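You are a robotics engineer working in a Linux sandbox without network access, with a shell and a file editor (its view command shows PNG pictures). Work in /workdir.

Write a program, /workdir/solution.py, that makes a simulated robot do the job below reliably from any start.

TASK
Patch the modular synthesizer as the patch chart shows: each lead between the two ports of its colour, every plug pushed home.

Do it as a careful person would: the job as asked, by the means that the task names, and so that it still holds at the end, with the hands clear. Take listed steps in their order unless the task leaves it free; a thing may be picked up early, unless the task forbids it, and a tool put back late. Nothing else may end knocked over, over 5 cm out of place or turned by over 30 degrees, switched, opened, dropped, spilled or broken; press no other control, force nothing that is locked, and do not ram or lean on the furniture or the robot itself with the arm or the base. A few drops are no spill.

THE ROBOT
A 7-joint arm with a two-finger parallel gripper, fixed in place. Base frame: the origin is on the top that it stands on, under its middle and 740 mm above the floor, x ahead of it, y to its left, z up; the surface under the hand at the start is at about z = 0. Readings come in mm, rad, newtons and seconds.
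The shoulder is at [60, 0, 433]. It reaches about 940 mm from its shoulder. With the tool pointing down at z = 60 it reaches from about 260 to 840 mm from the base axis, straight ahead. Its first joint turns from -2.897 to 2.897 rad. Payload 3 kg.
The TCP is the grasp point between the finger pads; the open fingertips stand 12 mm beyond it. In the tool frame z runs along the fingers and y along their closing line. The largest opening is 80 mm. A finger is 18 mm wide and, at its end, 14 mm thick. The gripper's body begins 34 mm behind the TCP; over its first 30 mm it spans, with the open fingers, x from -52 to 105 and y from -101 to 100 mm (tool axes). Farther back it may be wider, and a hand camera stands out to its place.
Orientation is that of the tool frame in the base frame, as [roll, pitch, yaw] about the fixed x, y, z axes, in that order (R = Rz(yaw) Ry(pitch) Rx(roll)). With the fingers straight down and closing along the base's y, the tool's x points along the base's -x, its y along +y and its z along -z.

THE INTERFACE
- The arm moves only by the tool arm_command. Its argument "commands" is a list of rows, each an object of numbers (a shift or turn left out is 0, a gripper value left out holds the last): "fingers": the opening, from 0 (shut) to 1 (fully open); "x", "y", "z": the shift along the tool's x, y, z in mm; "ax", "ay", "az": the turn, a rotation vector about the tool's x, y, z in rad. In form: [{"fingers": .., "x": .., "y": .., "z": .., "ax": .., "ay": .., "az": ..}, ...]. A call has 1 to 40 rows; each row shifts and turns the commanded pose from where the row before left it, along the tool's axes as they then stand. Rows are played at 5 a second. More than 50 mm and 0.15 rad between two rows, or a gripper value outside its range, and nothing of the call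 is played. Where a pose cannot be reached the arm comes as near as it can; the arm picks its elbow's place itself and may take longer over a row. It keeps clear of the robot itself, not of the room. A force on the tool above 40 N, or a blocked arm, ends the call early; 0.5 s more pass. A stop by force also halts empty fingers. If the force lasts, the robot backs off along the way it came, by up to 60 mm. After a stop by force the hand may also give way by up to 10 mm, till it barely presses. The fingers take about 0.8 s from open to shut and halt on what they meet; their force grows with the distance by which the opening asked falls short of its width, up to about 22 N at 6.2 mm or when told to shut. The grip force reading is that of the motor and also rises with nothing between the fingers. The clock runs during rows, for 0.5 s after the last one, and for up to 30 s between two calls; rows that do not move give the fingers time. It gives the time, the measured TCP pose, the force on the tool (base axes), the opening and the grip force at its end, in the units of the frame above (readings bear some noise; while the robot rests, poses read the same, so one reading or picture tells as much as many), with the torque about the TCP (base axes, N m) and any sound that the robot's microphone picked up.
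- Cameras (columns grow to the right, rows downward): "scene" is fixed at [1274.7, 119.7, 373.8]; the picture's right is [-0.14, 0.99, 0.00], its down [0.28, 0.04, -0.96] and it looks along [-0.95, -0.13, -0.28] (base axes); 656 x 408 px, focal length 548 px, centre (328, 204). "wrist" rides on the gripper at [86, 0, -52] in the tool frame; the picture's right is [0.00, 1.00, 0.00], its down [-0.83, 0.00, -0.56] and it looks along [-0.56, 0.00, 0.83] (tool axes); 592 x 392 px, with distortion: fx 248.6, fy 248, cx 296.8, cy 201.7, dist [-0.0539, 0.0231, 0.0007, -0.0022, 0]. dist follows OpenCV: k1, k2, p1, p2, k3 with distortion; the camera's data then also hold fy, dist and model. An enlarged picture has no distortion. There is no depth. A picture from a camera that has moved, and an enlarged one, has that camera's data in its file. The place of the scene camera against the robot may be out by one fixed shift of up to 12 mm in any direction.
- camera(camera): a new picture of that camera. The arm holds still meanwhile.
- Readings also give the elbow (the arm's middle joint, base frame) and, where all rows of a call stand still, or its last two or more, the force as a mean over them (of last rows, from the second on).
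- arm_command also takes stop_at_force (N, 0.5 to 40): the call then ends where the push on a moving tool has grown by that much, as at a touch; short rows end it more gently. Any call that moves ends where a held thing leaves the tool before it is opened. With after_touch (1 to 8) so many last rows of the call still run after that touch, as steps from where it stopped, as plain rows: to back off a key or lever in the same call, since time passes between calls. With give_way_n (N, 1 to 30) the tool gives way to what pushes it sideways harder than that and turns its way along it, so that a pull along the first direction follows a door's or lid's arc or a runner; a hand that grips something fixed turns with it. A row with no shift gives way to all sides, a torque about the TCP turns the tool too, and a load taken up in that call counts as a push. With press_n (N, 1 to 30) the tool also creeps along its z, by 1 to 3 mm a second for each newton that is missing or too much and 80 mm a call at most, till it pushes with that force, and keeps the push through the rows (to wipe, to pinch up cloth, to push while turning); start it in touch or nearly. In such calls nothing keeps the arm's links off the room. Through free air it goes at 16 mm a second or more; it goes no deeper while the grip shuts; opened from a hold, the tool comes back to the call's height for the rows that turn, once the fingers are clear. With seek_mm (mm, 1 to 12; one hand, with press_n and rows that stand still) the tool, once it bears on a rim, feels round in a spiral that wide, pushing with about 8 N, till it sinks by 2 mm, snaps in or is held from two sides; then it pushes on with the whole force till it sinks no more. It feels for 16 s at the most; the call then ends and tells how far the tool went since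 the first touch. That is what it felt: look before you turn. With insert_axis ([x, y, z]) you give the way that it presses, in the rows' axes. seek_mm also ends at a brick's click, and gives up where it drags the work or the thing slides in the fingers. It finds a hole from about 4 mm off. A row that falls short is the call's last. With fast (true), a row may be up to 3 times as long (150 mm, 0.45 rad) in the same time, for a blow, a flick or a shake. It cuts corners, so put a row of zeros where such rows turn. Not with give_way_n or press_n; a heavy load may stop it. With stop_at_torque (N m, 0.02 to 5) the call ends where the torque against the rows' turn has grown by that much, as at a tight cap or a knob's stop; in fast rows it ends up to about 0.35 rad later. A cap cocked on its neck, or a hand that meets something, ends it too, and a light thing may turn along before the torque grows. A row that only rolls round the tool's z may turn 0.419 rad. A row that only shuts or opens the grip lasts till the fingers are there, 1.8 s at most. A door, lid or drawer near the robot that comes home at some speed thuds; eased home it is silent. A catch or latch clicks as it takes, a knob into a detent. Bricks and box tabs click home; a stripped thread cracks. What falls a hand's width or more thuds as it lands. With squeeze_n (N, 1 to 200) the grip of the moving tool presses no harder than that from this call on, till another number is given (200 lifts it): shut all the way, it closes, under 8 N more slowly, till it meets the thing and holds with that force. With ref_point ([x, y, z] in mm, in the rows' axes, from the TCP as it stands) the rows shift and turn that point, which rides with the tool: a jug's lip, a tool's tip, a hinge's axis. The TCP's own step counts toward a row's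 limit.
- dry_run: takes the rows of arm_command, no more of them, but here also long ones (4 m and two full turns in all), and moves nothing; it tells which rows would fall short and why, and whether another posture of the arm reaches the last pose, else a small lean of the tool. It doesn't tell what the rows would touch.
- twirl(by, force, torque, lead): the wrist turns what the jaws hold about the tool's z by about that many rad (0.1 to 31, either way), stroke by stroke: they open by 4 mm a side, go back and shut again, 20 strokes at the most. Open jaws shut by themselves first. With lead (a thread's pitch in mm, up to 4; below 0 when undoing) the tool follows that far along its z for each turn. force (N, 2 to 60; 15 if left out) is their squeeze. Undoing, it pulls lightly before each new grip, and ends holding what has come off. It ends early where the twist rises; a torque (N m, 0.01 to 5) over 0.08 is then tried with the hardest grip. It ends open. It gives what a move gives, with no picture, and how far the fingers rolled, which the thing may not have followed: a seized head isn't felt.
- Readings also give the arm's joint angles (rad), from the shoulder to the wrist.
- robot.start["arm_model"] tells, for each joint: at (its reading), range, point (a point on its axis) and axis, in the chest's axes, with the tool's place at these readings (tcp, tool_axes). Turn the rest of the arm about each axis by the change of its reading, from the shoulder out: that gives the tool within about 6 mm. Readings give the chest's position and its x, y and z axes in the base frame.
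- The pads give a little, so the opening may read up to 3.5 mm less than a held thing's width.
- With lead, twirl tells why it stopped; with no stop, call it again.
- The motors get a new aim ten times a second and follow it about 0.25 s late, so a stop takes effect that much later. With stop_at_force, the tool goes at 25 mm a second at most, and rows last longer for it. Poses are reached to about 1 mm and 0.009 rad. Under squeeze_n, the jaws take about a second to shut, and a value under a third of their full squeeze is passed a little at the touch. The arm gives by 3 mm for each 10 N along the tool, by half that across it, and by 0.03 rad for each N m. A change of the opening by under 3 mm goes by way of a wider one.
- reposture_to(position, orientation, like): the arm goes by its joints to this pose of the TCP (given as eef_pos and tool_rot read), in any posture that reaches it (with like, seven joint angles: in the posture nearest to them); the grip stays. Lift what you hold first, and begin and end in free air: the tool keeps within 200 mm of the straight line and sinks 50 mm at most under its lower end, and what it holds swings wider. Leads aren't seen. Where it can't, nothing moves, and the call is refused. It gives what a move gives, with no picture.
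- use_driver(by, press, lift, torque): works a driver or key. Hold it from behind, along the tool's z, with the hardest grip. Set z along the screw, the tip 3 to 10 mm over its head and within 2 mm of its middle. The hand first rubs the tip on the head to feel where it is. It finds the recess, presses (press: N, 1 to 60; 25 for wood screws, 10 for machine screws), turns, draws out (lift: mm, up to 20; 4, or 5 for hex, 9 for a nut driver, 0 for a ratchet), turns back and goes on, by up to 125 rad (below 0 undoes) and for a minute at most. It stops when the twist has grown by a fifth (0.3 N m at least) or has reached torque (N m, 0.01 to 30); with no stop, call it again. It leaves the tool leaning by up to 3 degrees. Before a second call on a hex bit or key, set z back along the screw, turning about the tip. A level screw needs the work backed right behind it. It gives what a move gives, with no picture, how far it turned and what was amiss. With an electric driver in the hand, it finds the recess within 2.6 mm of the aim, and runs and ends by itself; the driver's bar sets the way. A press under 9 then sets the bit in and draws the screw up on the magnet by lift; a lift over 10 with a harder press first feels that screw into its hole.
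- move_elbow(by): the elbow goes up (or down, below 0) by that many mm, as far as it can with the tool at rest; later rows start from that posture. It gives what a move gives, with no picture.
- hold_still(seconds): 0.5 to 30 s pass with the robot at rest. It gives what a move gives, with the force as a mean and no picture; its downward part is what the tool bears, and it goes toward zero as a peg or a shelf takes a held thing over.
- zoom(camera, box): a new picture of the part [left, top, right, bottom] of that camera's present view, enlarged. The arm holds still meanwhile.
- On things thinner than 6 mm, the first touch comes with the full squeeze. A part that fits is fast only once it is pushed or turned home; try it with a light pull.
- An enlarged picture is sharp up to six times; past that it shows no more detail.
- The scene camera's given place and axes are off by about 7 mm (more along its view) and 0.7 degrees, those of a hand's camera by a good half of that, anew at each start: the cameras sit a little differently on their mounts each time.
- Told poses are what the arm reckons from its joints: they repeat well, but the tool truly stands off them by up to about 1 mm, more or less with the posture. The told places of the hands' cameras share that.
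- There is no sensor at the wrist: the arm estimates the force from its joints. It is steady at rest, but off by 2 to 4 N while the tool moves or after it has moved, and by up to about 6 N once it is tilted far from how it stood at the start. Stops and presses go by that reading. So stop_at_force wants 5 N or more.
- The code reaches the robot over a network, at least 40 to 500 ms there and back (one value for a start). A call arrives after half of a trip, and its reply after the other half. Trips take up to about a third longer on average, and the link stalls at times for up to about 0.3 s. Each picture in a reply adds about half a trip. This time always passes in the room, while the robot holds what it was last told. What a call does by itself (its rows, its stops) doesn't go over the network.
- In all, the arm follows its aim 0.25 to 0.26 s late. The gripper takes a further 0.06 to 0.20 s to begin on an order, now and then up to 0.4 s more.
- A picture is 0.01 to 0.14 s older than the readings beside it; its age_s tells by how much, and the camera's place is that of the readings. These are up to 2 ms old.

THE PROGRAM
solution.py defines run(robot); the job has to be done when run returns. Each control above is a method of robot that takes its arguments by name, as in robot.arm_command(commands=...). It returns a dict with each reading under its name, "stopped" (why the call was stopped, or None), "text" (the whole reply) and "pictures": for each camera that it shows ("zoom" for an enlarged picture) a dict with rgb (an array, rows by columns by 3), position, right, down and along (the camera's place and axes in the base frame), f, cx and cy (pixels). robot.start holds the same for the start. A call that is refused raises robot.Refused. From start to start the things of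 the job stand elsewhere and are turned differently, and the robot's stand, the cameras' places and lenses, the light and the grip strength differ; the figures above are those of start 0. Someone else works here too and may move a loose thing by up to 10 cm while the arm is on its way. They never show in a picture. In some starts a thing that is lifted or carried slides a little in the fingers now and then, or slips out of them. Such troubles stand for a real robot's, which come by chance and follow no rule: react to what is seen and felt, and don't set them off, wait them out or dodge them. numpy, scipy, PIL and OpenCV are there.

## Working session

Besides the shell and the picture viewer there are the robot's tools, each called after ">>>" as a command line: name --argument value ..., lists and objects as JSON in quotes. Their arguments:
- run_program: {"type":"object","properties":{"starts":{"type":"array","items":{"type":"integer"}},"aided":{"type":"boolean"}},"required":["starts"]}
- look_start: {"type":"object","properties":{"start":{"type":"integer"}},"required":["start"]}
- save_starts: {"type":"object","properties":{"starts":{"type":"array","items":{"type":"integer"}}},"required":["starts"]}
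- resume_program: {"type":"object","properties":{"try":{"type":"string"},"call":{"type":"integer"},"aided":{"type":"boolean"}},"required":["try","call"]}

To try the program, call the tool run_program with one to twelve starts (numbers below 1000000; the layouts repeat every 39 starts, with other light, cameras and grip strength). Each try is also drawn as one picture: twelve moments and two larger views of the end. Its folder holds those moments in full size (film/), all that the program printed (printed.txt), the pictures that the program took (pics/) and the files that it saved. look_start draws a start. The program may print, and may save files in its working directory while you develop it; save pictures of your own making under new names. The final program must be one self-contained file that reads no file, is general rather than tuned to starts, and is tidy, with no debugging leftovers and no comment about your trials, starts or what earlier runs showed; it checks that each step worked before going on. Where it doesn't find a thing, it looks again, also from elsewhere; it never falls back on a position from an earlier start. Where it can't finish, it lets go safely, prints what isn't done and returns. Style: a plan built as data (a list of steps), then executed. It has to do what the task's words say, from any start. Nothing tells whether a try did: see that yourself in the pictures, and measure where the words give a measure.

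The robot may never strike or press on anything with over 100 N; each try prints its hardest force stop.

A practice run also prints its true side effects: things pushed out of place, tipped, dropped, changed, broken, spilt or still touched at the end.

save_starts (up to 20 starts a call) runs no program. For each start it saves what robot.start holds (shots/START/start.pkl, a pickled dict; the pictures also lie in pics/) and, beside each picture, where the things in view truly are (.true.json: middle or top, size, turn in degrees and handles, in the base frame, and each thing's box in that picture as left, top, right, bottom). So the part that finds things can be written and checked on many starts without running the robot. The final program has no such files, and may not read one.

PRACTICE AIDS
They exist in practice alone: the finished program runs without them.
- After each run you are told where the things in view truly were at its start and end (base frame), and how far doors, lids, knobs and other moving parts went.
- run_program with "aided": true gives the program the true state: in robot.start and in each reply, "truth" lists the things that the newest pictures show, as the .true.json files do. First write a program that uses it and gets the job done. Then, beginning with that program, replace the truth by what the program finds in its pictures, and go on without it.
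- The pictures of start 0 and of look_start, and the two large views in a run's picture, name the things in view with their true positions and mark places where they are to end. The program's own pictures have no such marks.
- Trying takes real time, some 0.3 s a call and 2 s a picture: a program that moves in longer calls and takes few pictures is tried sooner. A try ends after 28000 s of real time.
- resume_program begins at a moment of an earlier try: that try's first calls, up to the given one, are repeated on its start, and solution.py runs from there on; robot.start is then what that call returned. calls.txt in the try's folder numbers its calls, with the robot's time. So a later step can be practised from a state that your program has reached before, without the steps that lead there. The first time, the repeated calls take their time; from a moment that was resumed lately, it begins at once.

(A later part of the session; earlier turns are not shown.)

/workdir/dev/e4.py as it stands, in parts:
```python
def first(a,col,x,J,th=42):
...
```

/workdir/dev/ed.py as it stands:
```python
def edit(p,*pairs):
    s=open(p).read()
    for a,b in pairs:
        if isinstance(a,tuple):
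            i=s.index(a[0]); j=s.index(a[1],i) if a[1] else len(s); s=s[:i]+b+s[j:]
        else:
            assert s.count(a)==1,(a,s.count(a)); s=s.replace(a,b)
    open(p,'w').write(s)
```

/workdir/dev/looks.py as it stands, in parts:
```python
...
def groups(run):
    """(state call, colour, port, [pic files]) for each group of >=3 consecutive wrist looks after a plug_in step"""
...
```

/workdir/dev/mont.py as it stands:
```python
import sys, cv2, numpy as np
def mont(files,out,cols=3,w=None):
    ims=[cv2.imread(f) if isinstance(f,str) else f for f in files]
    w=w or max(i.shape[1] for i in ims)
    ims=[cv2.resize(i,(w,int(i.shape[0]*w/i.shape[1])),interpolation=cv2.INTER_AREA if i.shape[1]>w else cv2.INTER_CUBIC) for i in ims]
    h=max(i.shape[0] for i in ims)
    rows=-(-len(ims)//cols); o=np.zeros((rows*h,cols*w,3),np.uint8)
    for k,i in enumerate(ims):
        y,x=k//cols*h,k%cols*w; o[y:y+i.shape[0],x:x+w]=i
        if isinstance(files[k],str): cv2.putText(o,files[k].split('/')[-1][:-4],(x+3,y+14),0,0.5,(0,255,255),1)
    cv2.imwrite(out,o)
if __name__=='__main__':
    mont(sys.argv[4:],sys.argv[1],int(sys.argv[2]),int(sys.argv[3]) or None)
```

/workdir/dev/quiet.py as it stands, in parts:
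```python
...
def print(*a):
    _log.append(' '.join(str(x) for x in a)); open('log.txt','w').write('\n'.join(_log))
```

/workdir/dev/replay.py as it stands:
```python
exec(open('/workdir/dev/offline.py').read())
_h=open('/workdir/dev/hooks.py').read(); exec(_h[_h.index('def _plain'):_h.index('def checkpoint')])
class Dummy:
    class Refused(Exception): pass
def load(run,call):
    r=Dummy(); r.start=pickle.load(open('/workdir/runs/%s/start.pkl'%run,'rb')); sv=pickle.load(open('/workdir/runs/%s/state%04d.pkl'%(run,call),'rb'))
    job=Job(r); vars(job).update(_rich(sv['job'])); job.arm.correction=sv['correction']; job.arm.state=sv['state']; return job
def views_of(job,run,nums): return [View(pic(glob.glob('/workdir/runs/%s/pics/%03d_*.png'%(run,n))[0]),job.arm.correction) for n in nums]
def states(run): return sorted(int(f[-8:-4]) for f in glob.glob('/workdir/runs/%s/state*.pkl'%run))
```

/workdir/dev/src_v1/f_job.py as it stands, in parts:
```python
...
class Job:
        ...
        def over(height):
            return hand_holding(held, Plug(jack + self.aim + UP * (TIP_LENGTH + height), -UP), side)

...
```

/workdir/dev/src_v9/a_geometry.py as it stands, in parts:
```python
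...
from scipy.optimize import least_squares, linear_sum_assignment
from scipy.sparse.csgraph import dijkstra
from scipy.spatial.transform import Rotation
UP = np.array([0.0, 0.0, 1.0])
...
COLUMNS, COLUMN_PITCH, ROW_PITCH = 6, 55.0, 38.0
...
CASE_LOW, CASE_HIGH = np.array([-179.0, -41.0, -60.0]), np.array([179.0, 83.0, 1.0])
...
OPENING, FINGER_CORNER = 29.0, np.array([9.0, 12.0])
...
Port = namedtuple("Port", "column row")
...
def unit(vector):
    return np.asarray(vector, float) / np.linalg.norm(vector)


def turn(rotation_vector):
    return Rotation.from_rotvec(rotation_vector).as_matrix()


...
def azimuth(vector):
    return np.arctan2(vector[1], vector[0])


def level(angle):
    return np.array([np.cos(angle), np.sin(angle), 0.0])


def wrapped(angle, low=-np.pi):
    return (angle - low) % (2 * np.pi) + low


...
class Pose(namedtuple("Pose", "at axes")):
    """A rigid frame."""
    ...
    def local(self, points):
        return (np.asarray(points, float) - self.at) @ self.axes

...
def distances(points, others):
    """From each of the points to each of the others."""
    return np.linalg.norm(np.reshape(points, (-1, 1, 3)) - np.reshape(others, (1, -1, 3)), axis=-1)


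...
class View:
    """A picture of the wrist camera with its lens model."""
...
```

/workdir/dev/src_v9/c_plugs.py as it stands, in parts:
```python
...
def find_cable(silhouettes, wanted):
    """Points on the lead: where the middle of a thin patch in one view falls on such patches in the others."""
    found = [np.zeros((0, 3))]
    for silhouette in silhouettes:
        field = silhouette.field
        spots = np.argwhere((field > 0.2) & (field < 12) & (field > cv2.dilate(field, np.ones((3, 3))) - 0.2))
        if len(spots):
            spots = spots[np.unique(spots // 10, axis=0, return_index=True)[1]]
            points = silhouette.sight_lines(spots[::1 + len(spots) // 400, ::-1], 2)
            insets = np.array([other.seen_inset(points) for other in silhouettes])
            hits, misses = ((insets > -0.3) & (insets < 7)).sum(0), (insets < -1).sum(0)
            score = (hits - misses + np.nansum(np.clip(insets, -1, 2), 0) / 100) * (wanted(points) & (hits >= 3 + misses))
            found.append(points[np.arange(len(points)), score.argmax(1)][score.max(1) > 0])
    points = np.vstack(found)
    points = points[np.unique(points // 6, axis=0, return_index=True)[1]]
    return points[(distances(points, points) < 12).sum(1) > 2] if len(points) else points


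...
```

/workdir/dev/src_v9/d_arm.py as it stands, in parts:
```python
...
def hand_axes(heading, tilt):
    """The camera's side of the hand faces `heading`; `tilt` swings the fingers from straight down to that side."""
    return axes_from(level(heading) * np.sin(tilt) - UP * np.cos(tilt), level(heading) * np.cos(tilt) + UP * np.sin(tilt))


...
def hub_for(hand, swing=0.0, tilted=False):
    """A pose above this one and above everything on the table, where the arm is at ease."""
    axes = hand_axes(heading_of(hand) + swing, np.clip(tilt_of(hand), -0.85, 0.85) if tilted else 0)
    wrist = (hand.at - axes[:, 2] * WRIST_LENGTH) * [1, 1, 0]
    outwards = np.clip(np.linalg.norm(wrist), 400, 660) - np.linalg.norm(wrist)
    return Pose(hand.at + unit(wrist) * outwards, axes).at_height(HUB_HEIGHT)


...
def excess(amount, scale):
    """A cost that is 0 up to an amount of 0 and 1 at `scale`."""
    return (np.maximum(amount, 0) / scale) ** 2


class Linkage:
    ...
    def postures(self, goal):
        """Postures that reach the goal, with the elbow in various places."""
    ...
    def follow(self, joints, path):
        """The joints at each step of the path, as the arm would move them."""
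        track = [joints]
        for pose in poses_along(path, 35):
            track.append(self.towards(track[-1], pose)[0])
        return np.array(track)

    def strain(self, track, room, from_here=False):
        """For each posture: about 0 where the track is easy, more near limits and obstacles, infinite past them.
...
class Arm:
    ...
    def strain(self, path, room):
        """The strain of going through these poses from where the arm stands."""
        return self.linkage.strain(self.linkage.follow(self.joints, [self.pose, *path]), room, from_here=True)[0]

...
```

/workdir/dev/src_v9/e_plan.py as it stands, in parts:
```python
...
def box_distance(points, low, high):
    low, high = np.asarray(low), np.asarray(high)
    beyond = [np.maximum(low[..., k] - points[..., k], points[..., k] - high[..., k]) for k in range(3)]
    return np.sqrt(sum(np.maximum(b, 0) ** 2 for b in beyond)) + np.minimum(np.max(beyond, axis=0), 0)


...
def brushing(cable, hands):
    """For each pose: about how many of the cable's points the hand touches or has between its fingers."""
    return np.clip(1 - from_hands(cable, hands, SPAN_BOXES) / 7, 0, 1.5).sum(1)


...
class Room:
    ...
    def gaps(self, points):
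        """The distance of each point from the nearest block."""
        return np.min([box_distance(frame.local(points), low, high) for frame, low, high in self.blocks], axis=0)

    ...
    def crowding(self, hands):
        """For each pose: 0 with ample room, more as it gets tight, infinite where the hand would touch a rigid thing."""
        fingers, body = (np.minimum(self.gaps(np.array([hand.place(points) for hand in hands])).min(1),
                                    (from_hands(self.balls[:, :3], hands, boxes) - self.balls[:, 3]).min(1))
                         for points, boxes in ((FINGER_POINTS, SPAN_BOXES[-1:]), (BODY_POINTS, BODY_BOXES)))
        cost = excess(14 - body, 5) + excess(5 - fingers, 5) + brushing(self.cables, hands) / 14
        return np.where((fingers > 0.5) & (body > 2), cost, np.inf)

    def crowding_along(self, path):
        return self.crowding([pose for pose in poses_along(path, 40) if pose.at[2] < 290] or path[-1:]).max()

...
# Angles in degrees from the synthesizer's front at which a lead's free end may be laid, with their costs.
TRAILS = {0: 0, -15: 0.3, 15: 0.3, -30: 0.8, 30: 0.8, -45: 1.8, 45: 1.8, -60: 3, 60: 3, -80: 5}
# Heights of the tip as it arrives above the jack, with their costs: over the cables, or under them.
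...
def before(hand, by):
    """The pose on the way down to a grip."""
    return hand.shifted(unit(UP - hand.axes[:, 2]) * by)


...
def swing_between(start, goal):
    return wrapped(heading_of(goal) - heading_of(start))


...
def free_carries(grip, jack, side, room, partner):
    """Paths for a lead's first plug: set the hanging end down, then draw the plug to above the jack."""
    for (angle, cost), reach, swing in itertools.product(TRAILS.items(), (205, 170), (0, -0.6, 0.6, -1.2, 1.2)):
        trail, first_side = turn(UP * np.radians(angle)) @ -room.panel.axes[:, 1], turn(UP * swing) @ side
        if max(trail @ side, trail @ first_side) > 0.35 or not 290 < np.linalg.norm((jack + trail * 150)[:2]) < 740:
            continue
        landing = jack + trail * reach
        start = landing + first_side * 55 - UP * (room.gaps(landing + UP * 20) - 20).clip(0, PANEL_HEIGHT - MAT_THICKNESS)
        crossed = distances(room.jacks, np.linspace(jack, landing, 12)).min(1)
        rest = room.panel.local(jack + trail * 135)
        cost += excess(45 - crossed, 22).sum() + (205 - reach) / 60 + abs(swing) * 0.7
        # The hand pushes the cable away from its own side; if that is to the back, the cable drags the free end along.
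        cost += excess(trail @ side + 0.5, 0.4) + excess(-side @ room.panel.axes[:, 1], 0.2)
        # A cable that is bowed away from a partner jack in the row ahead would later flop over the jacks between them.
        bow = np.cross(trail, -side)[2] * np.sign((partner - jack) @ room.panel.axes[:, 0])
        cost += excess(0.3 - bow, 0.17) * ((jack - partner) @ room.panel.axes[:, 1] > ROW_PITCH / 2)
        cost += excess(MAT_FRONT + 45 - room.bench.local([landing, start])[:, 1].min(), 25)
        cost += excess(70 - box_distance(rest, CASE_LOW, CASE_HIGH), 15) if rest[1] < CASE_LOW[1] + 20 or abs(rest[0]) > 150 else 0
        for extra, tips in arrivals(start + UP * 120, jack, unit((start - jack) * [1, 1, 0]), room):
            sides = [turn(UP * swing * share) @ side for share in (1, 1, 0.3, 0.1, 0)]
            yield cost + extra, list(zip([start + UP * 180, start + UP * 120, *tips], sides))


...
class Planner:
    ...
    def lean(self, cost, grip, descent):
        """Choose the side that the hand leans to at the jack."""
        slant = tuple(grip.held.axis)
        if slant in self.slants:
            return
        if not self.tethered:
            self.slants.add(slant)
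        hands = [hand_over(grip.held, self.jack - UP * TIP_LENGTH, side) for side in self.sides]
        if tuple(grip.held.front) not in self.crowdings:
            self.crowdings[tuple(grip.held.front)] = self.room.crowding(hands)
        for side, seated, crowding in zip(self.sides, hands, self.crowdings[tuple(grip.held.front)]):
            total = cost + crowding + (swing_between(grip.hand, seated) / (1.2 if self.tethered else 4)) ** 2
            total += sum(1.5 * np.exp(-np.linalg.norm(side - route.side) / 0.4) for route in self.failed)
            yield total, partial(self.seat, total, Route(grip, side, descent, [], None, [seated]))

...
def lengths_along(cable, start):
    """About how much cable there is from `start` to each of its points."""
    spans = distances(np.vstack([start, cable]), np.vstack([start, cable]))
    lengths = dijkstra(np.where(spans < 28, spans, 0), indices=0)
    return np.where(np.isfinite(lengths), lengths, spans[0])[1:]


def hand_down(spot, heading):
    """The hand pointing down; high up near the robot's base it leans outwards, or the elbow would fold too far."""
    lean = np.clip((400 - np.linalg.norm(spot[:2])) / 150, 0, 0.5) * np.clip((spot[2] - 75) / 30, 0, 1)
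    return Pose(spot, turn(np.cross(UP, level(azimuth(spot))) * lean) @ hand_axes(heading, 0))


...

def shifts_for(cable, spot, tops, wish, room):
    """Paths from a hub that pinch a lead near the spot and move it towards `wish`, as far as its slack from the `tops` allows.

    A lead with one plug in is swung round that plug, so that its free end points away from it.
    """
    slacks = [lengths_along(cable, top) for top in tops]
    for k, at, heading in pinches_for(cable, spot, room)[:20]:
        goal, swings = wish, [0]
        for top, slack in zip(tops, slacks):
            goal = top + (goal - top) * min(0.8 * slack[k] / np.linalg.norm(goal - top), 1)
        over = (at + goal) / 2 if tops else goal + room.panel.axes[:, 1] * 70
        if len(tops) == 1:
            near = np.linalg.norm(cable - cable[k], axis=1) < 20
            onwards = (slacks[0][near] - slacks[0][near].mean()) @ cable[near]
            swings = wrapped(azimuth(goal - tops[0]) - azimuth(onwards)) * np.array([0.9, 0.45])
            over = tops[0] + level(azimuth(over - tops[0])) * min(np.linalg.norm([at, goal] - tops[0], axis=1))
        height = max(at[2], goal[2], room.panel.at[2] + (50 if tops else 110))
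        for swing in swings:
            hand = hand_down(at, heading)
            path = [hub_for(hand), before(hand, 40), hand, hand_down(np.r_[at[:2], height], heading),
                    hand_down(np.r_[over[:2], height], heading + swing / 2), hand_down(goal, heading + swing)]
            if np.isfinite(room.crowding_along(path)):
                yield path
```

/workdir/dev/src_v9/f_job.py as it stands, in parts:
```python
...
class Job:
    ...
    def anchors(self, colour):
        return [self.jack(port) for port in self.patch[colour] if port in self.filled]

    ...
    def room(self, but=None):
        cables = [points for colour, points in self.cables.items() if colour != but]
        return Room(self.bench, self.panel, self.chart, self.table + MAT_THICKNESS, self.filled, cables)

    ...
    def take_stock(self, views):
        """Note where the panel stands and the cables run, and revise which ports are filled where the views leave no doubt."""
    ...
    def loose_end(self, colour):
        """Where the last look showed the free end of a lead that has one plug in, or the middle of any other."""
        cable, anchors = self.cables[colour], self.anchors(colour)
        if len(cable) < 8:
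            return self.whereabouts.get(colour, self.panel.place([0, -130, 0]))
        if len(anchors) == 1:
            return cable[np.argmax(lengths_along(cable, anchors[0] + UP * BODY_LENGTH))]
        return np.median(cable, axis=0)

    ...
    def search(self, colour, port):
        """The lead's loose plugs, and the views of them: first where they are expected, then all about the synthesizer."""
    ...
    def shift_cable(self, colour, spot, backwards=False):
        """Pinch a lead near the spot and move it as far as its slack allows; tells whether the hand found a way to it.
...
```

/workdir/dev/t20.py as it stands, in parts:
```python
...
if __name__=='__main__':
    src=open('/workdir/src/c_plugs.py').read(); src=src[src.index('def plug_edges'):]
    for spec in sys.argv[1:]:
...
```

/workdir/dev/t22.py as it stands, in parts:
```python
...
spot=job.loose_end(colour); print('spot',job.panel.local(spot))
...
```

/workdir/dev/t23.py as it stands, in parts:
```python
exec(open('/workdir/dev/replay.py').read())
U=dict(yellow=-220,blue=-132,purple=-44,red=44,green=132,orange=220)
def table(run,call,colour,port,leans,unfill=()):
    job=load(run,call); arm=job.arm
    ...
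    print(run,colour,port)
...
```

```bash
cd /workdir; cat > dev/t28.py <<'E'
import glob,re
rows=[]
for f in sorted(glob.glob('/workdir/runs/0[23][0-9]_start*/log.txt')):
    if int(f.split('/')[3][:3])<25: continue
    L=open(f).read().split('\n'); step=route=None; seen=True
    for i,l in enumerate(L):
        if l.startswith('STEP'): step=' '.join(l.split()[2:4]); seen=False
        if l.startswith('route s'): route=l.split(); 
        if l.startswith('held') and not seen and route:
            seen=True; ms=[m for m in L[i-3:i] if m.startswith('  move')]
            big=[m for m in ms if int(re.search(r'\] (\d+) miss',m).group(1))>=4]
            if not big: continue
            m=re.search(r'miss ([\d.]+) F (\d+)',big[-1]); nxt=[x for x in L[i:i+12] if x.startswith('seek')]
            rows.append((int(m.group(2)),float(m.group(1)),f.split('/')[3],step,'s'+route[2],'l'+route[6],'h'+route[-1].strip('.]'),nxt[0][:32] if nxt else ''))
import collections
print(sorted(collections.Counter(r[0] for r in rows).items()))
for r in sorted(rows,reverse=True)[:26]: print(*r)
E
python3 dev/t28.py
```

```text
[(0, 3), (1, 60), (2, 110), (3, 73), (4, 32), (5, 8), (6, 2), (7, 1), (8, 1), (15, 2), (16, 1)]
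16 6.7 029_start49 red 0F s40 l0 h28 seek [-1.65 -0.81  4.92] False b
15 5.6 031_start88 yellow 1B s40 l20 h28 seek [  7.71  -7.12 -10.29] Fals
15 5.3 031_start127 red 1F s40 l0 h28 seek [13.41 -3.45  1.39] False b
8 3.1 031_start82 red 1F s40 l0 h28 seek [10.11 -7.71 -4.82] False b
7 0.8 029_start45 red 0F s43 l80 h28 seek [0.27 0.05 0.77] True bias 
6 1.7 029_start45 purple 5B s40 l40 h28 seek [ 0.83 -0.12  0.56] True bi
6 1.0 029_start45 blue 2B s40 l50 h28 seek [ 0.49 -0.74  0.71] True bi
5 1.6 029_start44 yellow 3F s-84 l-180 h28 seek [-0.19  0.22 -0.66] True bi
5 1.3 029_start45 purple 3B s-62 l-180 h28 seek [ 0.45 -4.66  2.81] False b
5 0.9 029_start49 green 0B s43 l30 h28 seek [-1.72  0.03 -1.56] True bi
5 0.9 025_start51 yellow 3F s-84 l-180 h28 seek [-0.33  0.04  0.86] True bi
5 0.9 025_start14 green 0B s43 l40 h28 seek [ 0.29 -0.15  0.  ] True bi
5 0.8 029_start45 yellow 3F s54 l150 h28 seek [-0.63 -0.28  0.53] True bi
5 0.8 029_start44 green 2F s-62 l160 h28 seek [ 0.23  1.01 -1.15] True bi
5 0.7 029_start44 blue 4F s-72 l-180 h10 seek [ 0.04 -0.06 -0.01] True bi
4 2.1 031_start82 orange 4B s43 l40 h28 seek [ 0.03  0.42 -0.2 ] True bi
4 1.4 029_start49 yellow 3F s-84 l180 h10 seek [0.59 0.01 4.78] False bias
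4 1.3 029_start49 purple 5B s43 l40 h28 seek [ 0.22 -1.5  -0.68] True bi
4 1.3 029_start49 blue 4F s-84 l180 h28 seek [ 0.89 -0.71  1.47] True bi
4 1.2 031_start128 yellow 3F s-84 l-180 h28 seek [ 0.18 -0.47  0.39] True bi
4 1.2 029_start49 green 0B s48 l20 h28 seek [-0.68 -1.75 -1.09] True bi
4 1.2 025_start14 yellow 1B s43 l40 h28 seek [ 0.31  0.18 -0.11] True bi
4 1.1 031_start88 orange 4B s43 l40 h28 seek [ 1.29 -0.98  4.69] False b
4 1.1 029_start45 green 2F s-72 l-180 h28 seek [-0.2   0.29 -0.16] True bi
4 1.0 031_start87 purple 3B s48 l-180 h28 seek [-0.24 -1.39  0.65] True bi
4 1.0 029_start58 blue 2B s40 l-20 h28 seek [-0.26 -0.54 -0.03] True bi
```

```bash
cd /workdir; sed -n '/STEP plug_in yellow 1B 621/,/SETBACK/p' runs/031_start88/log.txt | cut -c1-150; grep -n "" runs/031_start88/calls.txt | sed -n 283,297p | cut -c1-60 | tr '\n' ';'; ls runs/031_start88/pics | grep png | tail -28 | tr '\n' ' '; ls runs/031_start88/pics | tail -3; cat runs/031_start88/pics/$(ls runs/031_start88/pics | grep json | tail -1) | head -c 600
```

```text
STEP plug_in yellow 1B 621.1 call 285
  prepare 1.581 [1.77 2.06 3.04] 11
  move [488. -13. 350.] 6 miss 1.2 F 3 [-0.36 -0.06  0.03  2.44  0.84  1.26  0.75] dq 0.01
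  move [488. -13. 170.] 4 miss 0.6 F 3 [-0.4   0.4   0.09  2.38  1.01  1.02  0.42] dq 0.04
  move [413. -68. 185.] 3 miss 1.2 F 4 [-0.56  0.38 -0.01  2.44  0.9   1.28  0.27] dq 0.00
  move [338. -13. 170.] 3 miss 1.2 F 5 [-0.47  0.18  0.03  2.78  1.    0.99  0.21] dq 0.01
  move [358. -23. 350.] 5 miss 0.7 F 5 [-0.49 -0.41 -0.01  2.78  0.74  1.34  0.68] dq 0.01
follow 0.355
SETBACK the synthesizer doesn't show where it stood
283:283 609.1 s arm_command;284:284 619.0 s arm_command;285:285 621.1 s arm_command;286:286 623.0 s arm_command;287:287 624.5 s arm_command;288:288 624.6 s camera;289:289 625.9 s arm_command;290:290 626.0 s camera;291:291 627.5 s arm_command;292:292 627.6 s camera;293:293 629.4 s arm_command;294:294 629.8 s zoom;295:295 631.1 s arm_command;296:296 632.0 s arm_command;297:297 633.7 s arm_command;303_zoom.png 306_zoom.png 308_zoom.png 310_zoom.png 314_zoom.png 316_zoom.png 318_zoom.png 324_zoom.png 330_wrist.png 332_wrist.png 334_wrist.png 336_zoom.png 340_wrist.png 342_wrist.png 344_wrist.png 346_zoom.png 351_wrist.png 353_wrist.png 355_wrist.png 357_zoom.png 361_wrist.png 363_wrist.png 365_wrist.png 367_zoom.png 371_wrist.png 373_wrist.png 375_wrist.png 377_zoom.png 375_wrist.png
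377_zoom.json
377_zoom.png
{"position": [1006.1, -250.4, 755.9], "right": [0.4433, 0.8964, 0.0], "down": [0.6668, -0.3297, -0.6684], "along": [-0.5991, 0.2963, -0.7438], "f": 1138.8, "cx": 255.8, "cy": 187.5, "age_s": 0.07}
```

```bash
cd /workdir; python3 dev/mont.py /tmp/m.png 3 480 runs/031_start88/s16_done.png runs/031_start88/s17_aim.png runs/031_start88/s23_setback.png runs/031_start88/pics/33[024]_wrist.png
```

```text
(no output)
```

View /tmp/m.png

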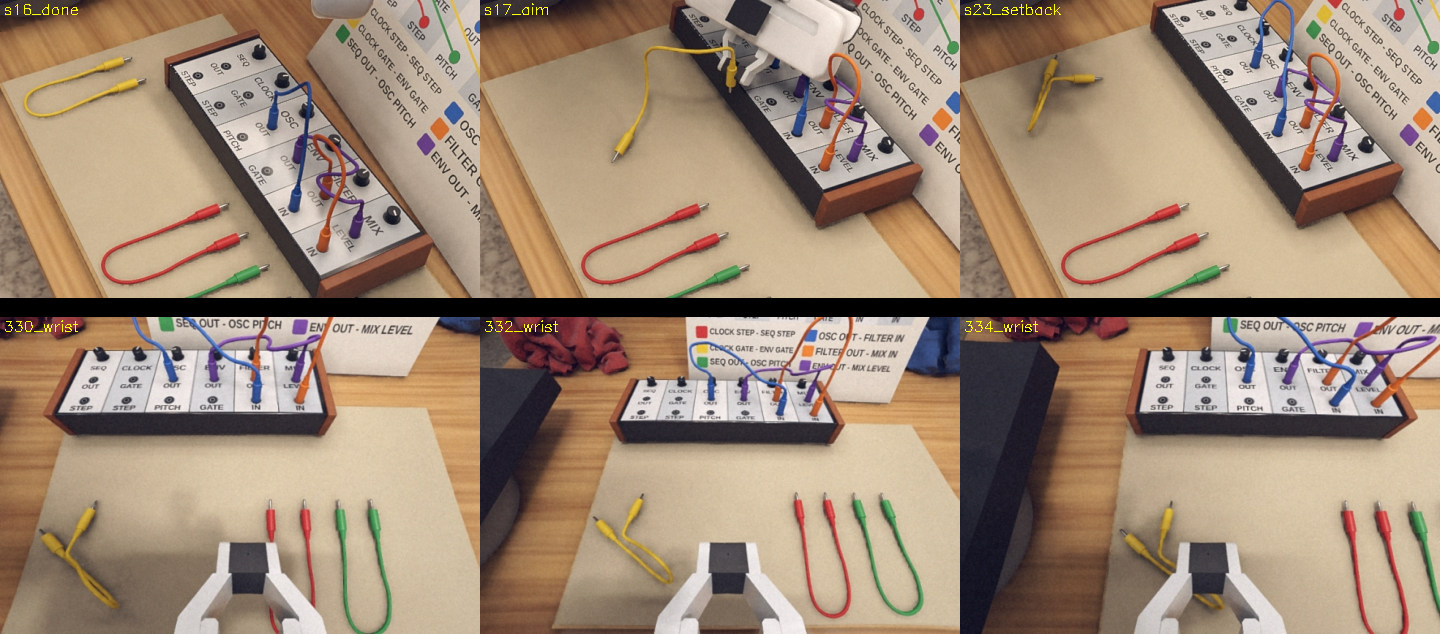

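```bash
cd /workdir; cat > /tmp/e.py <<'E'
exec(open('dev/ed.py').read())
edit('src/e_plan.py',
("-60: 3, 60: 3, -80: 5}","-60: 3, 60: 3}"),
("excess(-side @ room.panel.axes[:, 1], 0.2)","excess(-side @ room.panel.axes[:, 1], 0.3)"),
("cost += excess(0.3 - bow, 0.17) * (","cost += min(excess(0.3 - bow, 0.17), 12) * ("),
("""        cost += excess(70 - box_distance(rest, CASE_LOW, CASE_HIGH), 15) if rest[1] < CASE_LOW[1] + 20 or abs(rest[0]) > 150 else 0
""","""        cost += excess(70 - box_distance(rest, CASE_LOW, CASE_HIGH), 15)
"""),
("""            total += sum(1.5 *""","""            total += 20 * (distances(self.room.jacks, self.jack + side * ROW_PITCH) < 22).any()  # a plug right under the fingers
            total += sum(1.5 *"""))
E
python3 /tmp/e.py; cat > dev/t29.py <<'E'
exec(open('/workdir/dev/t23.py').read().split("if __name__")[0])
import sys
L=(-50,-30,70,80,100,110,120,130,140)
for run,call in (('031_start82',340),('031_start127',322),('031_start128',331)): table(run,call,'red',Port(1,0),L)
table('031_start87',78,'orange',Port(4,1),(-40,-20,0,20,40,60,70,80,90,100,110,120))
table('031_start126',136,'blue',Port(2,1),(-40,-20,0,20,40,60,70,80,90,100,110,120))
E
time python3 dev/t29.py 2>&1 | cut -c1-150
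```

```text
031_start82 red Port(column=1, row=0)
-50 route none 106 94
-30 route none 106 94
70 route none 109 94
80 route none 133 94
100 route none 107 94
110 route none 112 94
120 route slant 40 skew -0 lean 120 cost 16.2 grip 3.0 n 128 via [  97. -172.   74.] [ 15. -26.  28.]
130 route slant 43 skew -0 lean 130 cost 17.0 grip 1.9 n 138 via [ 103. -180.   74.] [ 15. -26.  73.]
140 route slant 43 skew -0 lean 140 cost 19.7 grip 1.9 n 136 via [ 110. -187.   74.] [ 15. -26.  73.]
031_start127 red Port(column=1, row=0)
-50 route none 120 100
-30 route none 120 100
70 route none 123 100
80 route none 123 100
100 route none 121 100
110 route none 126 100
120 route slant 36 skew 0 lean 120 cost 18.2 grip 6.4 n 148 via [  97. -172.   74.] [ 15. -26.  28.]
130 route slant 43 skew 0 lean 130 cost 15.9 grip 1.8 n 150 via [ 103. -180.   74.] [ 15. -26.  28.]
140 route slant 43 skew 0 lean 140 cost 18.8 grip 1.8 n 153 via [ 110. -187.   74.] [ 15. -26.  28.]
031_start128 red Port(column=1, row=0)
-50 route none 114 96
-30 route none 114 96
70 route none 117 96
80 route none 117 96
100 route none 115 96
110 route none 120 96
120 route slant 43 skew -0 lean 120 cost 12.8 grip 1.8 n 139 via [  97. -172.   74.] [ 15. -26.  28.]
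130 route slant 43 skew -0 lean 130 cost 14.0 grip 1.8 n 125 via [ 103. -180.   74.] [ 15. -26.  28.]
140 route slant 43 skew -0 lean 140 cost 16.8 grip 1.8 n 125 via [ 110. -187.   74.] [ 15. -26.  28.]
031_start87 orange Port(column=4, row=1)
-40 route slant 40 skew 0 lean -40 cost 20.1 grip 3.6 n 146 via [-110. -103.   74.] [-22. -21.  73.]
-20 route none 127 93
0 route none 127 93
20 route none 127 93
40 route none 129 93
60 route none 127 93
70 route none 127 93
80 route none 128 93
90 route none 128 93
100 route slant 36 skew 0 lean 100 cost 39.0 grip 9.2 n 143 via [  -1. -208.   74.] [ -0. -30.  28.]
110 route slant 36 skew 0 lean 110 cost 20.2 grip 9.2 n 137 via [  51. -196.   74.] [  8. -29.  28.]
120 route slant 36 skew 0 lean 120 cost 22.8 grip 9.2 n 133 via [  55. -205.   74.] [  8. -29.  28.]
031_start126 blue Port(column=2, row=1)
-40 route slant 36 skew 0 lean -40 cost 20.5 grip 6.4 n 141 via [-110. -103.   74.] [-22. -21.  28.]
-20 route none 123 100
0 route none 123 100
20 route none 123 100
40 route none 124 100
60 route none 123 100
70 route slant -54 skew -0 lean 70 cost 16.7 grip 9.1 n 139 via [ -32. -160.   74.] [ -6. -29.  28.]
80 route none 125 100
90 route none 125 100
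100 route none 125 100
110 route slant 36 skew 0 lean 110 cost 16.3 grip 6.4 n 131 via [  51. -196.   74.] [  8. -29.  28.]
120 route slant 36 skew 0 lean 120 cost 16.6 grip 6.4 n 127 via [  55. -205.   74.] [  8. -29.  28.]
real	1m20.391s
user	1m19.742s
sys	0m0.070s
```

```bash
cd /workdir; cat > dev/t30.py <<'E'
import glob,re,numpy as np,collections
T=collections.defaultdict(list)
for f in sorted(glob.glob('/workdir/runs/0[23][0-9]_start*/log.txt')):
    if int(f.split('/')[3][:3])<25: continue
    steps=[s.split('\n') for s in open(f).read().split('STEP ')[1:]]
    for a,b in zip(steps,steps[1:]):
        wa,wb=a[0].split(),b[0].split()
        if wa[0]!='plug_in' or wb[0]!='plug_in' or wa[1]!=wb[1] or wa[2]==wb[2]: continue
        r=[l for l in a if l.startswith('route s')]
        if not r: continue
        w=r[0].split(); lean=float(w[6]); v=[float(x) for x in re.search(r'via \[(.*?)\]',r[0]).group(1).split()]
        best=min((np.linalg.norm(np.array(v[:2])-reach*np.array([np.sin(np.radians(t)),-np.cos(np.radians(t))])-55*np.array([-np.sin(np.radians(lean)+s),np.cos(np.radians(lean)+s)])),t,reach,s) for t in (0,15,-15,30,-30,45,-45,60,-60,-80) for reach in (205,170) for s in (0,.6,-.6,1.2,-1.2))
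        r2=[l for l in b if l.startswith('route')]; p=[l for l in b if l.startswith('pick')]
        pos=[float(x) for x in re.search(r'\[(.*?)\]',p[0]).group(1).split()] if p else None
        T[(wa[2][1],best[1],w[-1].strip('.]'))].append('none' if not r2 or 'none' in r2[0] else '%d:%s'%(round(float(r2[0].split()[8])),int(-pos[1]-41) if pos else '?'))
for k in sorted(T): print(k,len(T[k]),' '.join(T[k])[:420])
E
python3 dev/t30.py
```

```text
('B', -80, '73') 2 7:-9 none
('B', -45, '28') 1 13:22
('B', -45, '73') 1 none
('B', -30, '28') 3 7:66 6:58 7:117
('B', -15, '28') 14 2:93 8:73 3:85 4:103 7:118 7:47 6:102 4:86 6:78 7:120 7:73 2:92 4:79 6:81
('B', -15, '73') 1 8:67
('B', 0, '10') 1 5:96
('B', 0, '28') 80 6:93 5:69 3:91 3:89 6:49 5:82 5:85 3:94 3:96 4:105 15:72 5:73 2:89 4:88 4:99 5:72 3:78 3:78 3:90 3:91 6:78 2:87 4:103 11:106 5:99 6:57 4:90 8:100 4:93 3:92 4:80 8:113 7:88 none 6:54 2:81 4:59 6:88 5:105 6:55 6:65 5:82 4:84 3:88 4:96 3:76 4:109 2:78 5:89 4:87 6:68 4:91 3:86 6:92 2:89 3:95 3:77 6:72 3:90 3:86 7:63 2:88 3:98 2:82 9:55 3:98 4:95 1:93 4:87 20:69 3:89 3:103 4:117 1:86 3:85 1:79 2:93 1:80 5:73 2:95
('B', 0, '73') 5 8:9 2:55 12:14 22:17 12:13
('B', 15, '28') 12 3:76 none 6:76 3:63 2:115 4:105 6:54 5:41 none 4:49 2:107 4:112
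('B', 30, '28') 1 1:60
('F', -30, '28') 3 38:38 none 10:138
('F', 0, '28') 1 5:120
('F', 15, '28') 1 7:114
('F', 30, '28') 13 4:57 7:60 5:58 6:85 5:73 6:66 7:65 9:113 4:67 4:93 8:76 7:62 7:119
('F', 45, '28') 1 2:86
```

```bash
cd /workdir; cat > /tmp/e.py <<'E'
exec(open('dev/ed.py').read())
edit('src/a_geometry.py',("import dijkstra","import connected_components, dijkstra"))
edit('src/c_plugs.py',
("""    return points[(distances(points, points) < 12).sum(1) > 2] if len(points) else points
""","""    points = points[(distances(points, points) < 12).sum(1) > 2]
    pieces = connected_components(distances(points, points) < 20)[1]
    return points[np.bincount(pieces)[pieces] > 7]
"""))
edit('src/e_plan.py',
("""        rest = room.panel.local(jack + trail * 135)
""",""),
("""        cost += excess(70 - box_distance(rest, CASE_LOW, CASE_HIGH), 15)
""",""),
("""            sides = [turn(UP * swing * share)""","""            # The higher the plug arrives, the nearer to the case its cable drags the free end.
            rest = room.panel.local(jack + trail * min(175 - 1.2 * (tips[-1] - jack)[2], 145))
            extra += excess(65 - box_distance(rest, CASE_LOW, CASE_HIGH), 10)
            sides = [turn(UP * swing * share)"""),
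(("def hand_down(","def shifts_for("),'''def hand_down(spot, heading, tilt):
    """The hand pointing downwards; high up near the robot's base it leans outwards, or the elbow would fold too far."""
    lean = np.clip((400 - np.linalg.norm(spot[:2])) / 150, 0, 0.5) * np.clip((spot[2] - 75) / 30, 0, 1)
    return Pose(spot, turn(np.cross(UP, level(azimuth(spot))) * lean) @ hand_axes(heading, tilt))


def pinches_for(cable, spot, room):
    """The cable's points, with a place, a heading and a tilt to pinch it there, best first: near the spot, with room, and square to it."""
    pinches = []
    for k in np.unique(cable // 14, axis=0, return_index=True)[1]:
        if distances(room.jacks, cable[k] - UP * 25).min(initial=99) < 35:
            continue
        apart = np.linalg.norm(cable - cable[k], axis=1)
        at = cable[apart < 14].mean(0)
        direction = np.linalg.svd(cable[apart < 14] - at)[2][0]
        at = at + UP * max(FINGER_CORNER[1] + 6 - room.gaps(at + UP * 5), 0)
        for heading, tilt in itertools.product(azimuth(direction) + np.arange(8) * np.pi / 4, (0, -0.7, 0.7)):
            hand = hand_down(at, heading, tilt)
            _, across, along = np.abs(direction @ hand.axes)
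            if across < 0.4 and along < 0.8:
                cost = np.linalg.norm(at - spot) / 20 + 6 * across + 3 * along + abs(tilt) + brushing(cable[apart > 25], [hand])[0] / 6
                pinches.append((cost + room.crowding([hand, before(hand, 20)]).max(), k, at, heading, tilt))
    return [pinch[1:] for pinch in sorted(pinches, key=lambda pinch: pinch[0]) if np.isfinite(pinch[0])]


'''),
("for k, at, heading in pinches_for(cable, spot, room)[:20]:","for k, at, heading, tilt in pinches_for(cable, spot, room)[:40]:"),
("""            hand = hand_down(at, heading)
            path = [hub_for(hand), before(hand, 40), hand, hand_down(np.r_[at[:2], height], heading),
                    hand_down(np.r_[over[:2], height], heading + swing / 2), hand_down(goal, heading + swing)]
""","""            hand = hand_down(at, heading, tilt)
            path = [hub_for(hand, tilted=True), before(hand, 50), hand, hand_down(np.r_[at[:2], height], heading, tilt),
                    hand_down(np.r_[over[:2], height], heading + swing / 2, tilt), hand_down(goal, heading + swing, tilt)]
"""))
E
python3 /tmp/e.py; cat dev/t22.py; cat dev/looks.py | head -20
```

```text
exec(open('/workdir/dev/replay.py').read())
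run,call,colour=sys.argv[1],int(sys.argv[2]),sys.argv[3]
job=load(run,call); arm=job.arm; L=arm.linkage
spot=job.loose_end(colour); print('spot',job.panel.local(spot))
def prep(first,rest,room):
    path=first+rest; P0=L.postures(first[-1]); P=L.follow(P0,first[::-1])[-1]; c=L.strain(L.follow(P,path),room)
    print([job.panel.local(p.at).round() for p in (first[2],first[-2],first[-1])],'head %.2f %.2f'%(wrapped(heading_of(first[2])),wrapped(heading_of(first[-1]))),len(P),np.sort(c)[:2],'crowd %.1f'%room.crowding_along(first)); return False
arm.prepare=prep
job.shift_cable(colour,spot)
exec(open('/workdir/dev/replay.py').read())
import re
def groups(run):
    """(state call, colour, port, [pic files]) for each group of >=3 consecutive wrist looks after a plug_in step"""
    calls=[l.split() for l in open('/workdir/runs/%s/calls.txt'%run) if l[0].isdigit()]
    cams=[int(c[0]) for c in calls if c[3] in('camera','zoom')]
    files=[f for f in sorted(glob.glob('/workdir/runs/%s/pics/*.png'%run),key=lambda f:int(os.path.basename(f).split('_')[0])) if '000_' not in f]
    steps=[(int(m.group(3)),m.group(1),Port(int(m.group(2)[0]),'FB'.index(m.group(2)[1]))) for m in re.finditer(r'STEP plug_in (\w+) (\w\w) \S+ call (\d+)',open('/workdir/runs/%s/log.txt'%run).read())]
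    gs=[]
    for c,f in zip(cams,files):
        if 'wrist' not in f: continue
        if gs and c-gs[-1][-1][0]==2: gs[-1].append((c,f))
        else: gs.append([(c,f)])
    out=[]
    for g in gs:
        st=[s for s in steps if s[0]<=g[0][0]]
        if len(g)>=3 and st and os.path.exists('/workdir/runs/%s/state%04d.pkl'%(run,st[-1][0])): out.append((*st[-1],[f for _,f in g]))
    return out
def setup(run,g):
    call,colour,port,files=g
```

```bash
cd /workdir; cat > dev/t22.py <<'E'
exec(open('/workdir/dev/looks.py').read().split('def setup')[0])
def trace(*a): pass
def test(run,call,colour):
    job=load(run,call); arm=job.arm; L=arm.linkage; job.shifts=Counter(); job.pushes=Counter()
    g=[g for g in groups(run) if g[0]==call][0]; job.take_stock([View(pic(f),arm.correction) for f in g[3]])
    spot=job.loose_end(colour); print(run,call,'spot',job.panel.local(spot),{c:len(p) for c,p in job.cables.items()}); n=[0]; t=time.time()
    def prep(first,rest,room):
        path=first+rest; P0=L.postures(first[-1]); P=L.follow(P0,first[::-1])[-1] if len(P0) else P0; c=L.strain(L.follow(P,path),room) if len(P0) else np.array([np.inf]); n[0]+=1
        print('  ',*[job.panel.local(p.at).round() for p in (first[2],first[-2],first[-1])],'z',(first[2].axes[:,2]@job.panel.axes).round(1),(first[-1].axes[:,2]@job.panel.axes).round(1),'swing %.1f'%swing_between(first[2],first[-1]),np.sort(c)[:1],'crowd %.1f'%room.crowding_along(first),'t %.1f'%(time.time()-t))
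        if n[0]>4: raise Setback
        return False
    arm.prepare=prep
    with contextlib.suppress(Setback): job.shift_cable(colour,spot)
for a in sys.argv[1:]: r,c,k=a.split(':'); test(r,int(c),k)
E
python3 dev/t22.py 031_start87:109:orange 031_start126:173:blue 031_start126:232:blue 031_start40:307:green
```

```text
031_start87 109 spot [ 21.75 -49.43 -39.27] {'red': 34, 'orange': 88, 'yellow': 93, 'green': 59, 'blue': 84, 'purple': 80}
   [ 70. -47.  85.] [ 70. -52.  85.] [ 71. -49.  16.] z [ 0.  0. -1.] [ 0.  0. -1.] swing -0.5 [0.13] crowd 0.2 t 0.3
   [ 70. -47.  85.] [ 70. -52.  85.] [ 71. -49.  16.] z [ 0.  0. -1.] [ 0.  0. -1.] swing -0.2 [0.13] crowd 0.2 t 0.3
   [ 70. -47.  85.] [ 70. -52.  85.] [ 71. -49.  16.] z [ 0.  0. -1.] [ 0.  0. -1.] swing -0.5 [0.13] crowd 0.2 t 0.3
   [ 70. -47.  85.] [ 70. -52.  85.] [ 71. -49.  16.] z [ 0.  0. -1.] [ 0.  0. -1.] swing -0.2 [0.13] crowd 0.2 t 0.3
   [ 82. -67.  77.] [ 75. -72.  77.] [ 69. -67.  10.] z [-0.4  0.5 -0.8] [ 0.   0.6 -0.8] swing -0.8 [0.25] crowd 0.0 t 0.4
031_start126 173 spot [-125.82  -56.86  -28.89] {'red': 58, 'orange': 105, 'yellow': 70, 'green': 55, 'blue': 88, 'purple': 76}
   [-84. -68.  16.] [-49. -85.  50.] [ -20. -129.   -8.] z [ 0.6 -0.3 -0.8] [ 0.1  0.6 -0.8] swing 1.9 [inf] crowd 0.4 t 0.2
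   [-84. -68.  16.] [-49. -85.  50.] [ -20. -129.   -8.] z [ 0.6 -0.3 -0.8] [ 0.6  0.3 -0.8] swing 0.9 [inf] crowd 0.4 t 0.3
   [-85. -68.  15.] [-49. -85.  50.] [ -19. -131.   -9.] z [ 0.6 -0.3 -0.8] [ 0.1  0.6 -0.8] swing 1.8 [inf] crowd 0.5 t 0.3
   [-85. -68.  15.] [-49. -85.  50.] [ -19. -131.   -9.] z [ 0.6 -0.3 -0.8] [ 0.6  0.3 -0.8] swing 0.9 [inf] crowd 0.5 t 0.3
   [-76. -73.  27.] [-46. -84.  50.] [ -20. -122.   -6.] z [ 0.6 -0.3 -0.8] [ 0.1  0.6 -0.8] swing 1.9 [inf] crowd 0.0 t 0.4
031_start126 232 spot [-145.2   -46.58  -32.1 ] {'red': 21, 'orange': 83, 'yellow': 89, 'green': 31, 'blue': 89, 'purple': 59}
   [-29. -76.  -0.] [-26. -83.  50.] [-22. -78.   7.] z [ 0.6  0.1 -0.8] [ 0.   0.6 -0.8] swing 1.3 [0.38] crowd 0.0 t 0.2
   [-29. -76.  -0.] [-26. -83.  50.] [-22. -78.   7.] z [ 0.6  0.1 -0.8] [ 0.4  0.5 -0.8] swing 0.7 [2.92] crowd 0.0 t 0.3
   [-29. -76.  -0.] [-26. -83.  50.] [-22. -78.   7.] z [ 0.6  0.1 -0.8] [ 0.   0.6 -0.8] swing 1.3 [0.34] crowd 0.0 t 0.3
   [-29. -76.  -0.] [-26. -83.  50.] [-22. -78.   7.] z [ 0.6  0.1 -0.8] [ 0.4  0.5 -0.8] swing 0.7 [0.7] crowd 0.0 t 0.3
   [-25. -75.   4.] [-24. -78.  50.] [-22. -74.   8.] z [ 0.6  0.3 -0.8] [ 0.   0.6 -0.8] swing 1.0 [0.28] crowd 0.3 t 0.4
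031_start40 307 spot [  93.58 -119.19  -33.83] {'red': 84, 'orange': 108, 'yellow': 72, 'green': 96, 'blue': 81, 'purple': 61}
   [ 108. -116.  -33.] [  56. -115.  110.] [  56. -185.  -25.] z [ 0.  0. -1.] [ 0.  0. -1.] swing 0.0 [inf] crowd 0.8 t 0.3
   [  65. -132.    5.] [  56. -115.  110.] [  56. -185.  -25.] z [ 0.  0. -1.] [ 0.  0. -1.] swing 0.0 [1.4] crowd 0.0 t 0.3
   [  65. -132.    5.] [  56. -115.  110.] [  56. -185.  -25.] z [ 0.  0. -1.] [ 0.  0. -1.] swing 0.0 [0.25] crowd 0.0 t 0.4
   [ 116. -102.  -33.] [  56. -115.  110.] [  56. -185.  -25.] z [ 0.  0. -1.] [ 0.  0. -1.] swing 0.0 [inf] crowd 0.6 t 0.4
   [  50. -137.    6.] [  56. -115.  110.] [  56. -185.  -25.] z [ 0.  0. -1.] [ 0.  0. -1.] swing 0.0 [0.59] crowd 0.0 t 0.4
```

```bash
cd /workdir; cat > /tmp/e.py <<'E'
exec(open('dev/ed.py').read())
edit('src/e_plan.py',
("    pinches = []\n    for k in np.unique","    pinches, lengths = [], lengths_along(cable, spot)\n    for k in np.unique"),
("(0, -0.7, 0.7)):","(0, -0.6, 0.6, -1.1, 1.1)):"),
("cost = np.linalg.norm(at - spot) / 20 + 6 * across + 3 * along + abs(tilt) + brushing(cable[apart > 25], [hand])[0] / 6","cost = lengths[k] / 18 + 6 * across + 3 * along + abs(tilt) + brushing(cable[apart > 25], [hand])[0] / 8"),
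("pinches_for(cable, spot, room)[:40]","pinches_for(cable, spot, room)[:60]"))
E
python3 /tmp/e.py; sed -i 's/if n\[0\]>4: raise Setback/if np.isfinite(c).any(): raise Setback/' dev/t22.py; python3 dev/t22.py 031_start87:109:orange 031_start87:168:orange 031_start126:173:blue 031_start126:232:blue 031_start40:307:green | grep -v inf
```

```text
031_start87 109 spot [ 21.75 -49.43 -39.27] {'red': 34, 'orange': 88, 'yellow': 93, 'green': 59, 'blue': 84, 'purple': 80}
   [ 87. -72.  69.] [ 77. -78.  69.] [ 67. -76.   8.] z [-0.7  0.6 -0.5] [ 0.1  0.9 -0.5] swing -0.9 [1.11] crowd 0.0 t 0.5
031_start87 168 spot [-181.72   81.96   -2.94] {'red': 24, 'orange': 114, 'yellow': 98, 'green': 25, 'blue': 99, 'purple': 78}
   [-173.   44.   17.] [-95. -87.  50.] [  51. -177.  -23.] z [-0.   0.6 -0.8] [-0.5  0.1 -0.8] swing 1.3 [3.29] crowd 0.8 t 1.7
031_start126 173 spot [-125.82  -56.86  -28.89] {'red': 58, 'orange': 105, 'yellow': 70, 'green': 55, 'blue': 88, 'purple': 76}
   [-85. -68.  15.] [-49. -85.  50.] [ -19. -131.   -9.] z [ 0.  0. -1.] [ 0.  0. -1.] swing 0.9 [3.09] crowd 0.5 t 1.1
031_start126 232 spot [-145.2   -46.58  -32.1 ] {'red': 21, 'orange': 83, 'yellow': 89, 'green': 31, 'blue': 89, 'purple': 59}
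   [-29. -76.  -0.] [-26. -83.  50.] [-22. -78.   7.] z [ 0.6  0.1 -0.8] [ 0.   0.6 -0.8] swing 1.3 [0.72] crowd 0.0 t 0.3
031_start40 307 spot [  93.58 -119.19  -33.83] {'red': 84, 'orange': 108, 'yellow': 72, 'green': 96, 'blue': 81, 'purple': 61}
   [  65. -132.    5.] [  56. -115.  110.] [  56. -185.  -25.] z [ 0.  0. -1.] [ 0.  0. -1.] swing 0.0 [1.4] crowd 0.0 t 0.5
```

```bash
cd /workdir; cat > /tmp/e.py <<'E'
exec(open('dev/ed.py').read())
edit('src/c_plugs.py',
("""    points = points[(distances(points, points) < 12).sum(1) > 2]
    pieces = connected_components(distances(points, points) < 20)[1]
    return points[np.bincount(pieces)[pieces] > 7]
""","""    return points[(distances(points, points) < 12).sum(1) > 2] if len(points) else points
"""))
edit('src/f_job.py',
("""        if len(anchors) == 1:
            return cable[np.argmax(""","""        pieces = connected_components(distances(cable, cable) < 50)[1]
        cable = cable[pieces == np.argmax(np.bincount(pieces))]  # the others are specks of that colour elsewhere
        if len(anchors) == 1:
            return cable[np.argmax("""))
s=open('src/e_plan.py').read()
s=s[:s.index('def shifts_for(')]+'''def shifts_for(cable, spot, tops, wish, room):
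    """Paths from a hub that pinch a lead near the spot and move it towards `wish`, as far as its slack from the `tops` allows.

    A lead with one plug in is lifted and swung round that plug, so that its free end points away from it.
    """
    slacks = [lengths_along(cable, top) for top in tops]
    for k, at, heading, tilt in pinches_for(cable, spot, room)[:60]:
        hand, goal, swings = hand_down(at, heading, tilt), wish, [0]
        for top, slack in zip(tops, slacks):
            goal = top + (goal - top) * min(0.8 * slack[k] / np.linalg.norm(goal - top), 1)
        height = max(at[2], goal[2], room.panel.at[2] + (50 if tops else 110))
        over = np.r_[((at + goal) / 2 if tops else goal + room.panel.axes[:, 1] * 70)[:2], height]
        if len(tops) == 1:
            near = np.linalg.norm(cable - cable[k], axis=1) < 20
            onwards = np.sign((slacks[0][near] - slacks[0][near].mean()) @ cable[near] @ hand.axes[:, 0])
            swings = wrapped(azimuth(goal - tops[0]) - azimuth(onwards * level(heading))) * np.array([0.9, 0.45])
            over = tops[0] + unit(level(azimuth(over - tops[0])) + 0.45 * UP) * np.linalg.norm(goal - tops[0])
        for swing in swings:
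            path = [hub_for(hand, tilted=True), before(hand, 50), hand, hand_down(np.r_[at[:2], height], heading, tilt),
                    hand_down(over, heading + swing / 2, tilt / 3), hand_down(goal, heading + swing, 0)]
            if np.isfinite(room.crowding_along(path)):
                yield path


'''
open('src/e_plan.py','w').write(s)
E
python3 /tmp/e.py; python3 dev/t22.py 031_start87:109:orange 031_start87:168:orange 031_start126:173:blue 031_start126:232:blue 031_start40:307:green | grep -v inf
```

```text
031_start87 109 spot [ 21.75 -49.43 -39.27] {'red': 37, 'orange': 104, 'yellow': 99, 'green': 65, 'blue': 89, 'purple': 80}
   [ 87. -72.  69.] [ 77. -72.  77.] [ 67. -76.   8.] z [-0.7  0.6 -0.5] [ 0.  0. -1.] swing -0.9 [1.12] crowd 0.0 t 0.6
031_start87 168 spot [ 30.98 -54.65 -45.37] {'red': 24, 'orange': 118, 'yellow': 104, 'green': 31, 'blue': 103, 'purple': 81}
   [ 86. -77.  47.] [ 78. -63.  73.] [ 69. -66.  10.] z [-0.4  0.4 -0.8] [ 0.  0. -1.] swing -0.8 [0.28] crowd 0.0 t 0.8
031_start126 173 spot [-125.82  -56.86  -28.89] {'red': 58, 'orange': 115, 'yellow': 74, 'green': 59, 'blue': 88, 'purple': 80}
   [-85. -68.  15.] [ -57. -121.  100.] [ -19. -131.   -9.] z [ 0.  0. -1.] [ 0.  0. -1.] swing 0.9 [3.1] crowd 0.5 t 1.2
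031_start126 232 spot [-145.2   -46.58  -32.1 ] {'red': 31, 'orange': 98, 'yellow': 93, 'green': 31, 'blue': 93, 'purple': 69}
   [-29. -76.  -0.] [-26. -74.  78.] [-22. -78.   7.] z [ 0.6  0.1 -0.8] [ 0.  0. -1.] swing 1.3 [1.4] crowd 0.4 t 0.3
031_start40 307 spot [  93.58 -119.19  -33.83] {'red': 84, 'orange': 120, 'yellow': 72, 'green': 100, 'blue': 81, 'purple': 66}
   [  65. -132.    5.] [  56. -115.  110.] [  56. -185.  -25.] z [ 0.  0. -1.] [ 0.  0. -1.] swing 0.0 [1.4] crowd 0.0 t 0.6
```

```bash
cd /workdir; cat > /tmp/t.py <<'E'
exec(open('/workdir/dev/looks.py').read().split('def setup')[0])
def trace(*a): pass
run,call,colour='031_start87',109,'orange'
job=load(run,call); arm=job.arm; job.pushes=Counter()
g=[g for g in groups(run) if g[0]==call][0]; job.take_stock([View(pic(f),arm.correction) for f in g[3]])
cable=job.cables[colour]; spot=job.loose_end(colour); room=job.room(but=colour); lengths=lengths_along(cable,spot); sl=lengths_along(cable,job.anchors(colour)[0]+UP*36)
seen=set()
for k,at,h,t in pinches_for(cable,spot,room):
    if k in seen: continue
    seen.add(k); hand=hand_down(at,h,t); apart=np.linalg.norm(cable-cable[k],axis=1); d=np.linalg.svd(cable[apart<14]-at)[2][0]
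    print(job.panel.local(at).round(),'len %.0f slack %.0f'%(lengths[k],sl[k]),'tilt',t,np.abs(d@hand.axes),'brush %.1f'%brushing(cable[apart>25],[hand])[0],room.crowding([hand,before(hand,20)]))
    if len(seen)>11: break
E
python3 /tmp/t.py
```

```text
[ 87. -72.  69.] len 137 slack 125 tilt -1.1 [1.   0.   0.04] brush 0.0 [0. 0.]
[ 82. -67.  77.] len 149 slack 114 tilt -0.6 [0.99 0.   0.1 ] brush 0.0 [0. 0.]
[ 89. -74.  63.] len 128 slack 133 tilt 1.1 [0.95 0.   0.31] brush 0.0 [0. 0.]
[ 87. -70.  37.] len 103 slack 158 tilt 1.1 [0.61 0.   0.79] brush 0.0 [0. 0.]
[ 89. -72.  45.] len 114 slack 148 tilt -1.1 [0.69 0.   0.72] brush 0.0 [0. 0.]
[ 74. -55.  84.] len 164 slack 98 tilt 0 [0.97 0.   0.25] brush 0.0 [0. 0.]
[ 70. -47.  85.] len 172 slack 90 tilt 0 [0.99 0.   0.1 ] brush 0.0 [0. 0.]
[ 77. -61.  82.] len 158 slack 104 tilt -0.6 [0.98 0.   0.19] brush 0.0 [0. 0.]
[ 82. -65.  26.] len 94 slack 167 tilt 0.6 [0.94 0.   0.34] brush 29.8 [0. 0.]
[ 75. -60.  15.] len 78 slack 184 tilt 0 [0.62 0.   0.79] brush 29.6 [0.68 0.  ]
[ 67. -35.  82.] len 184 slack 79 tilt 0 [0.94 0.   0.34] brush 0.0 [0. 0.]
[ 67. -29.  79.] len 191 slack 70 tilt -0.6 [0.99 0.   0.11] brush 0.0 [0. 0.]
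```

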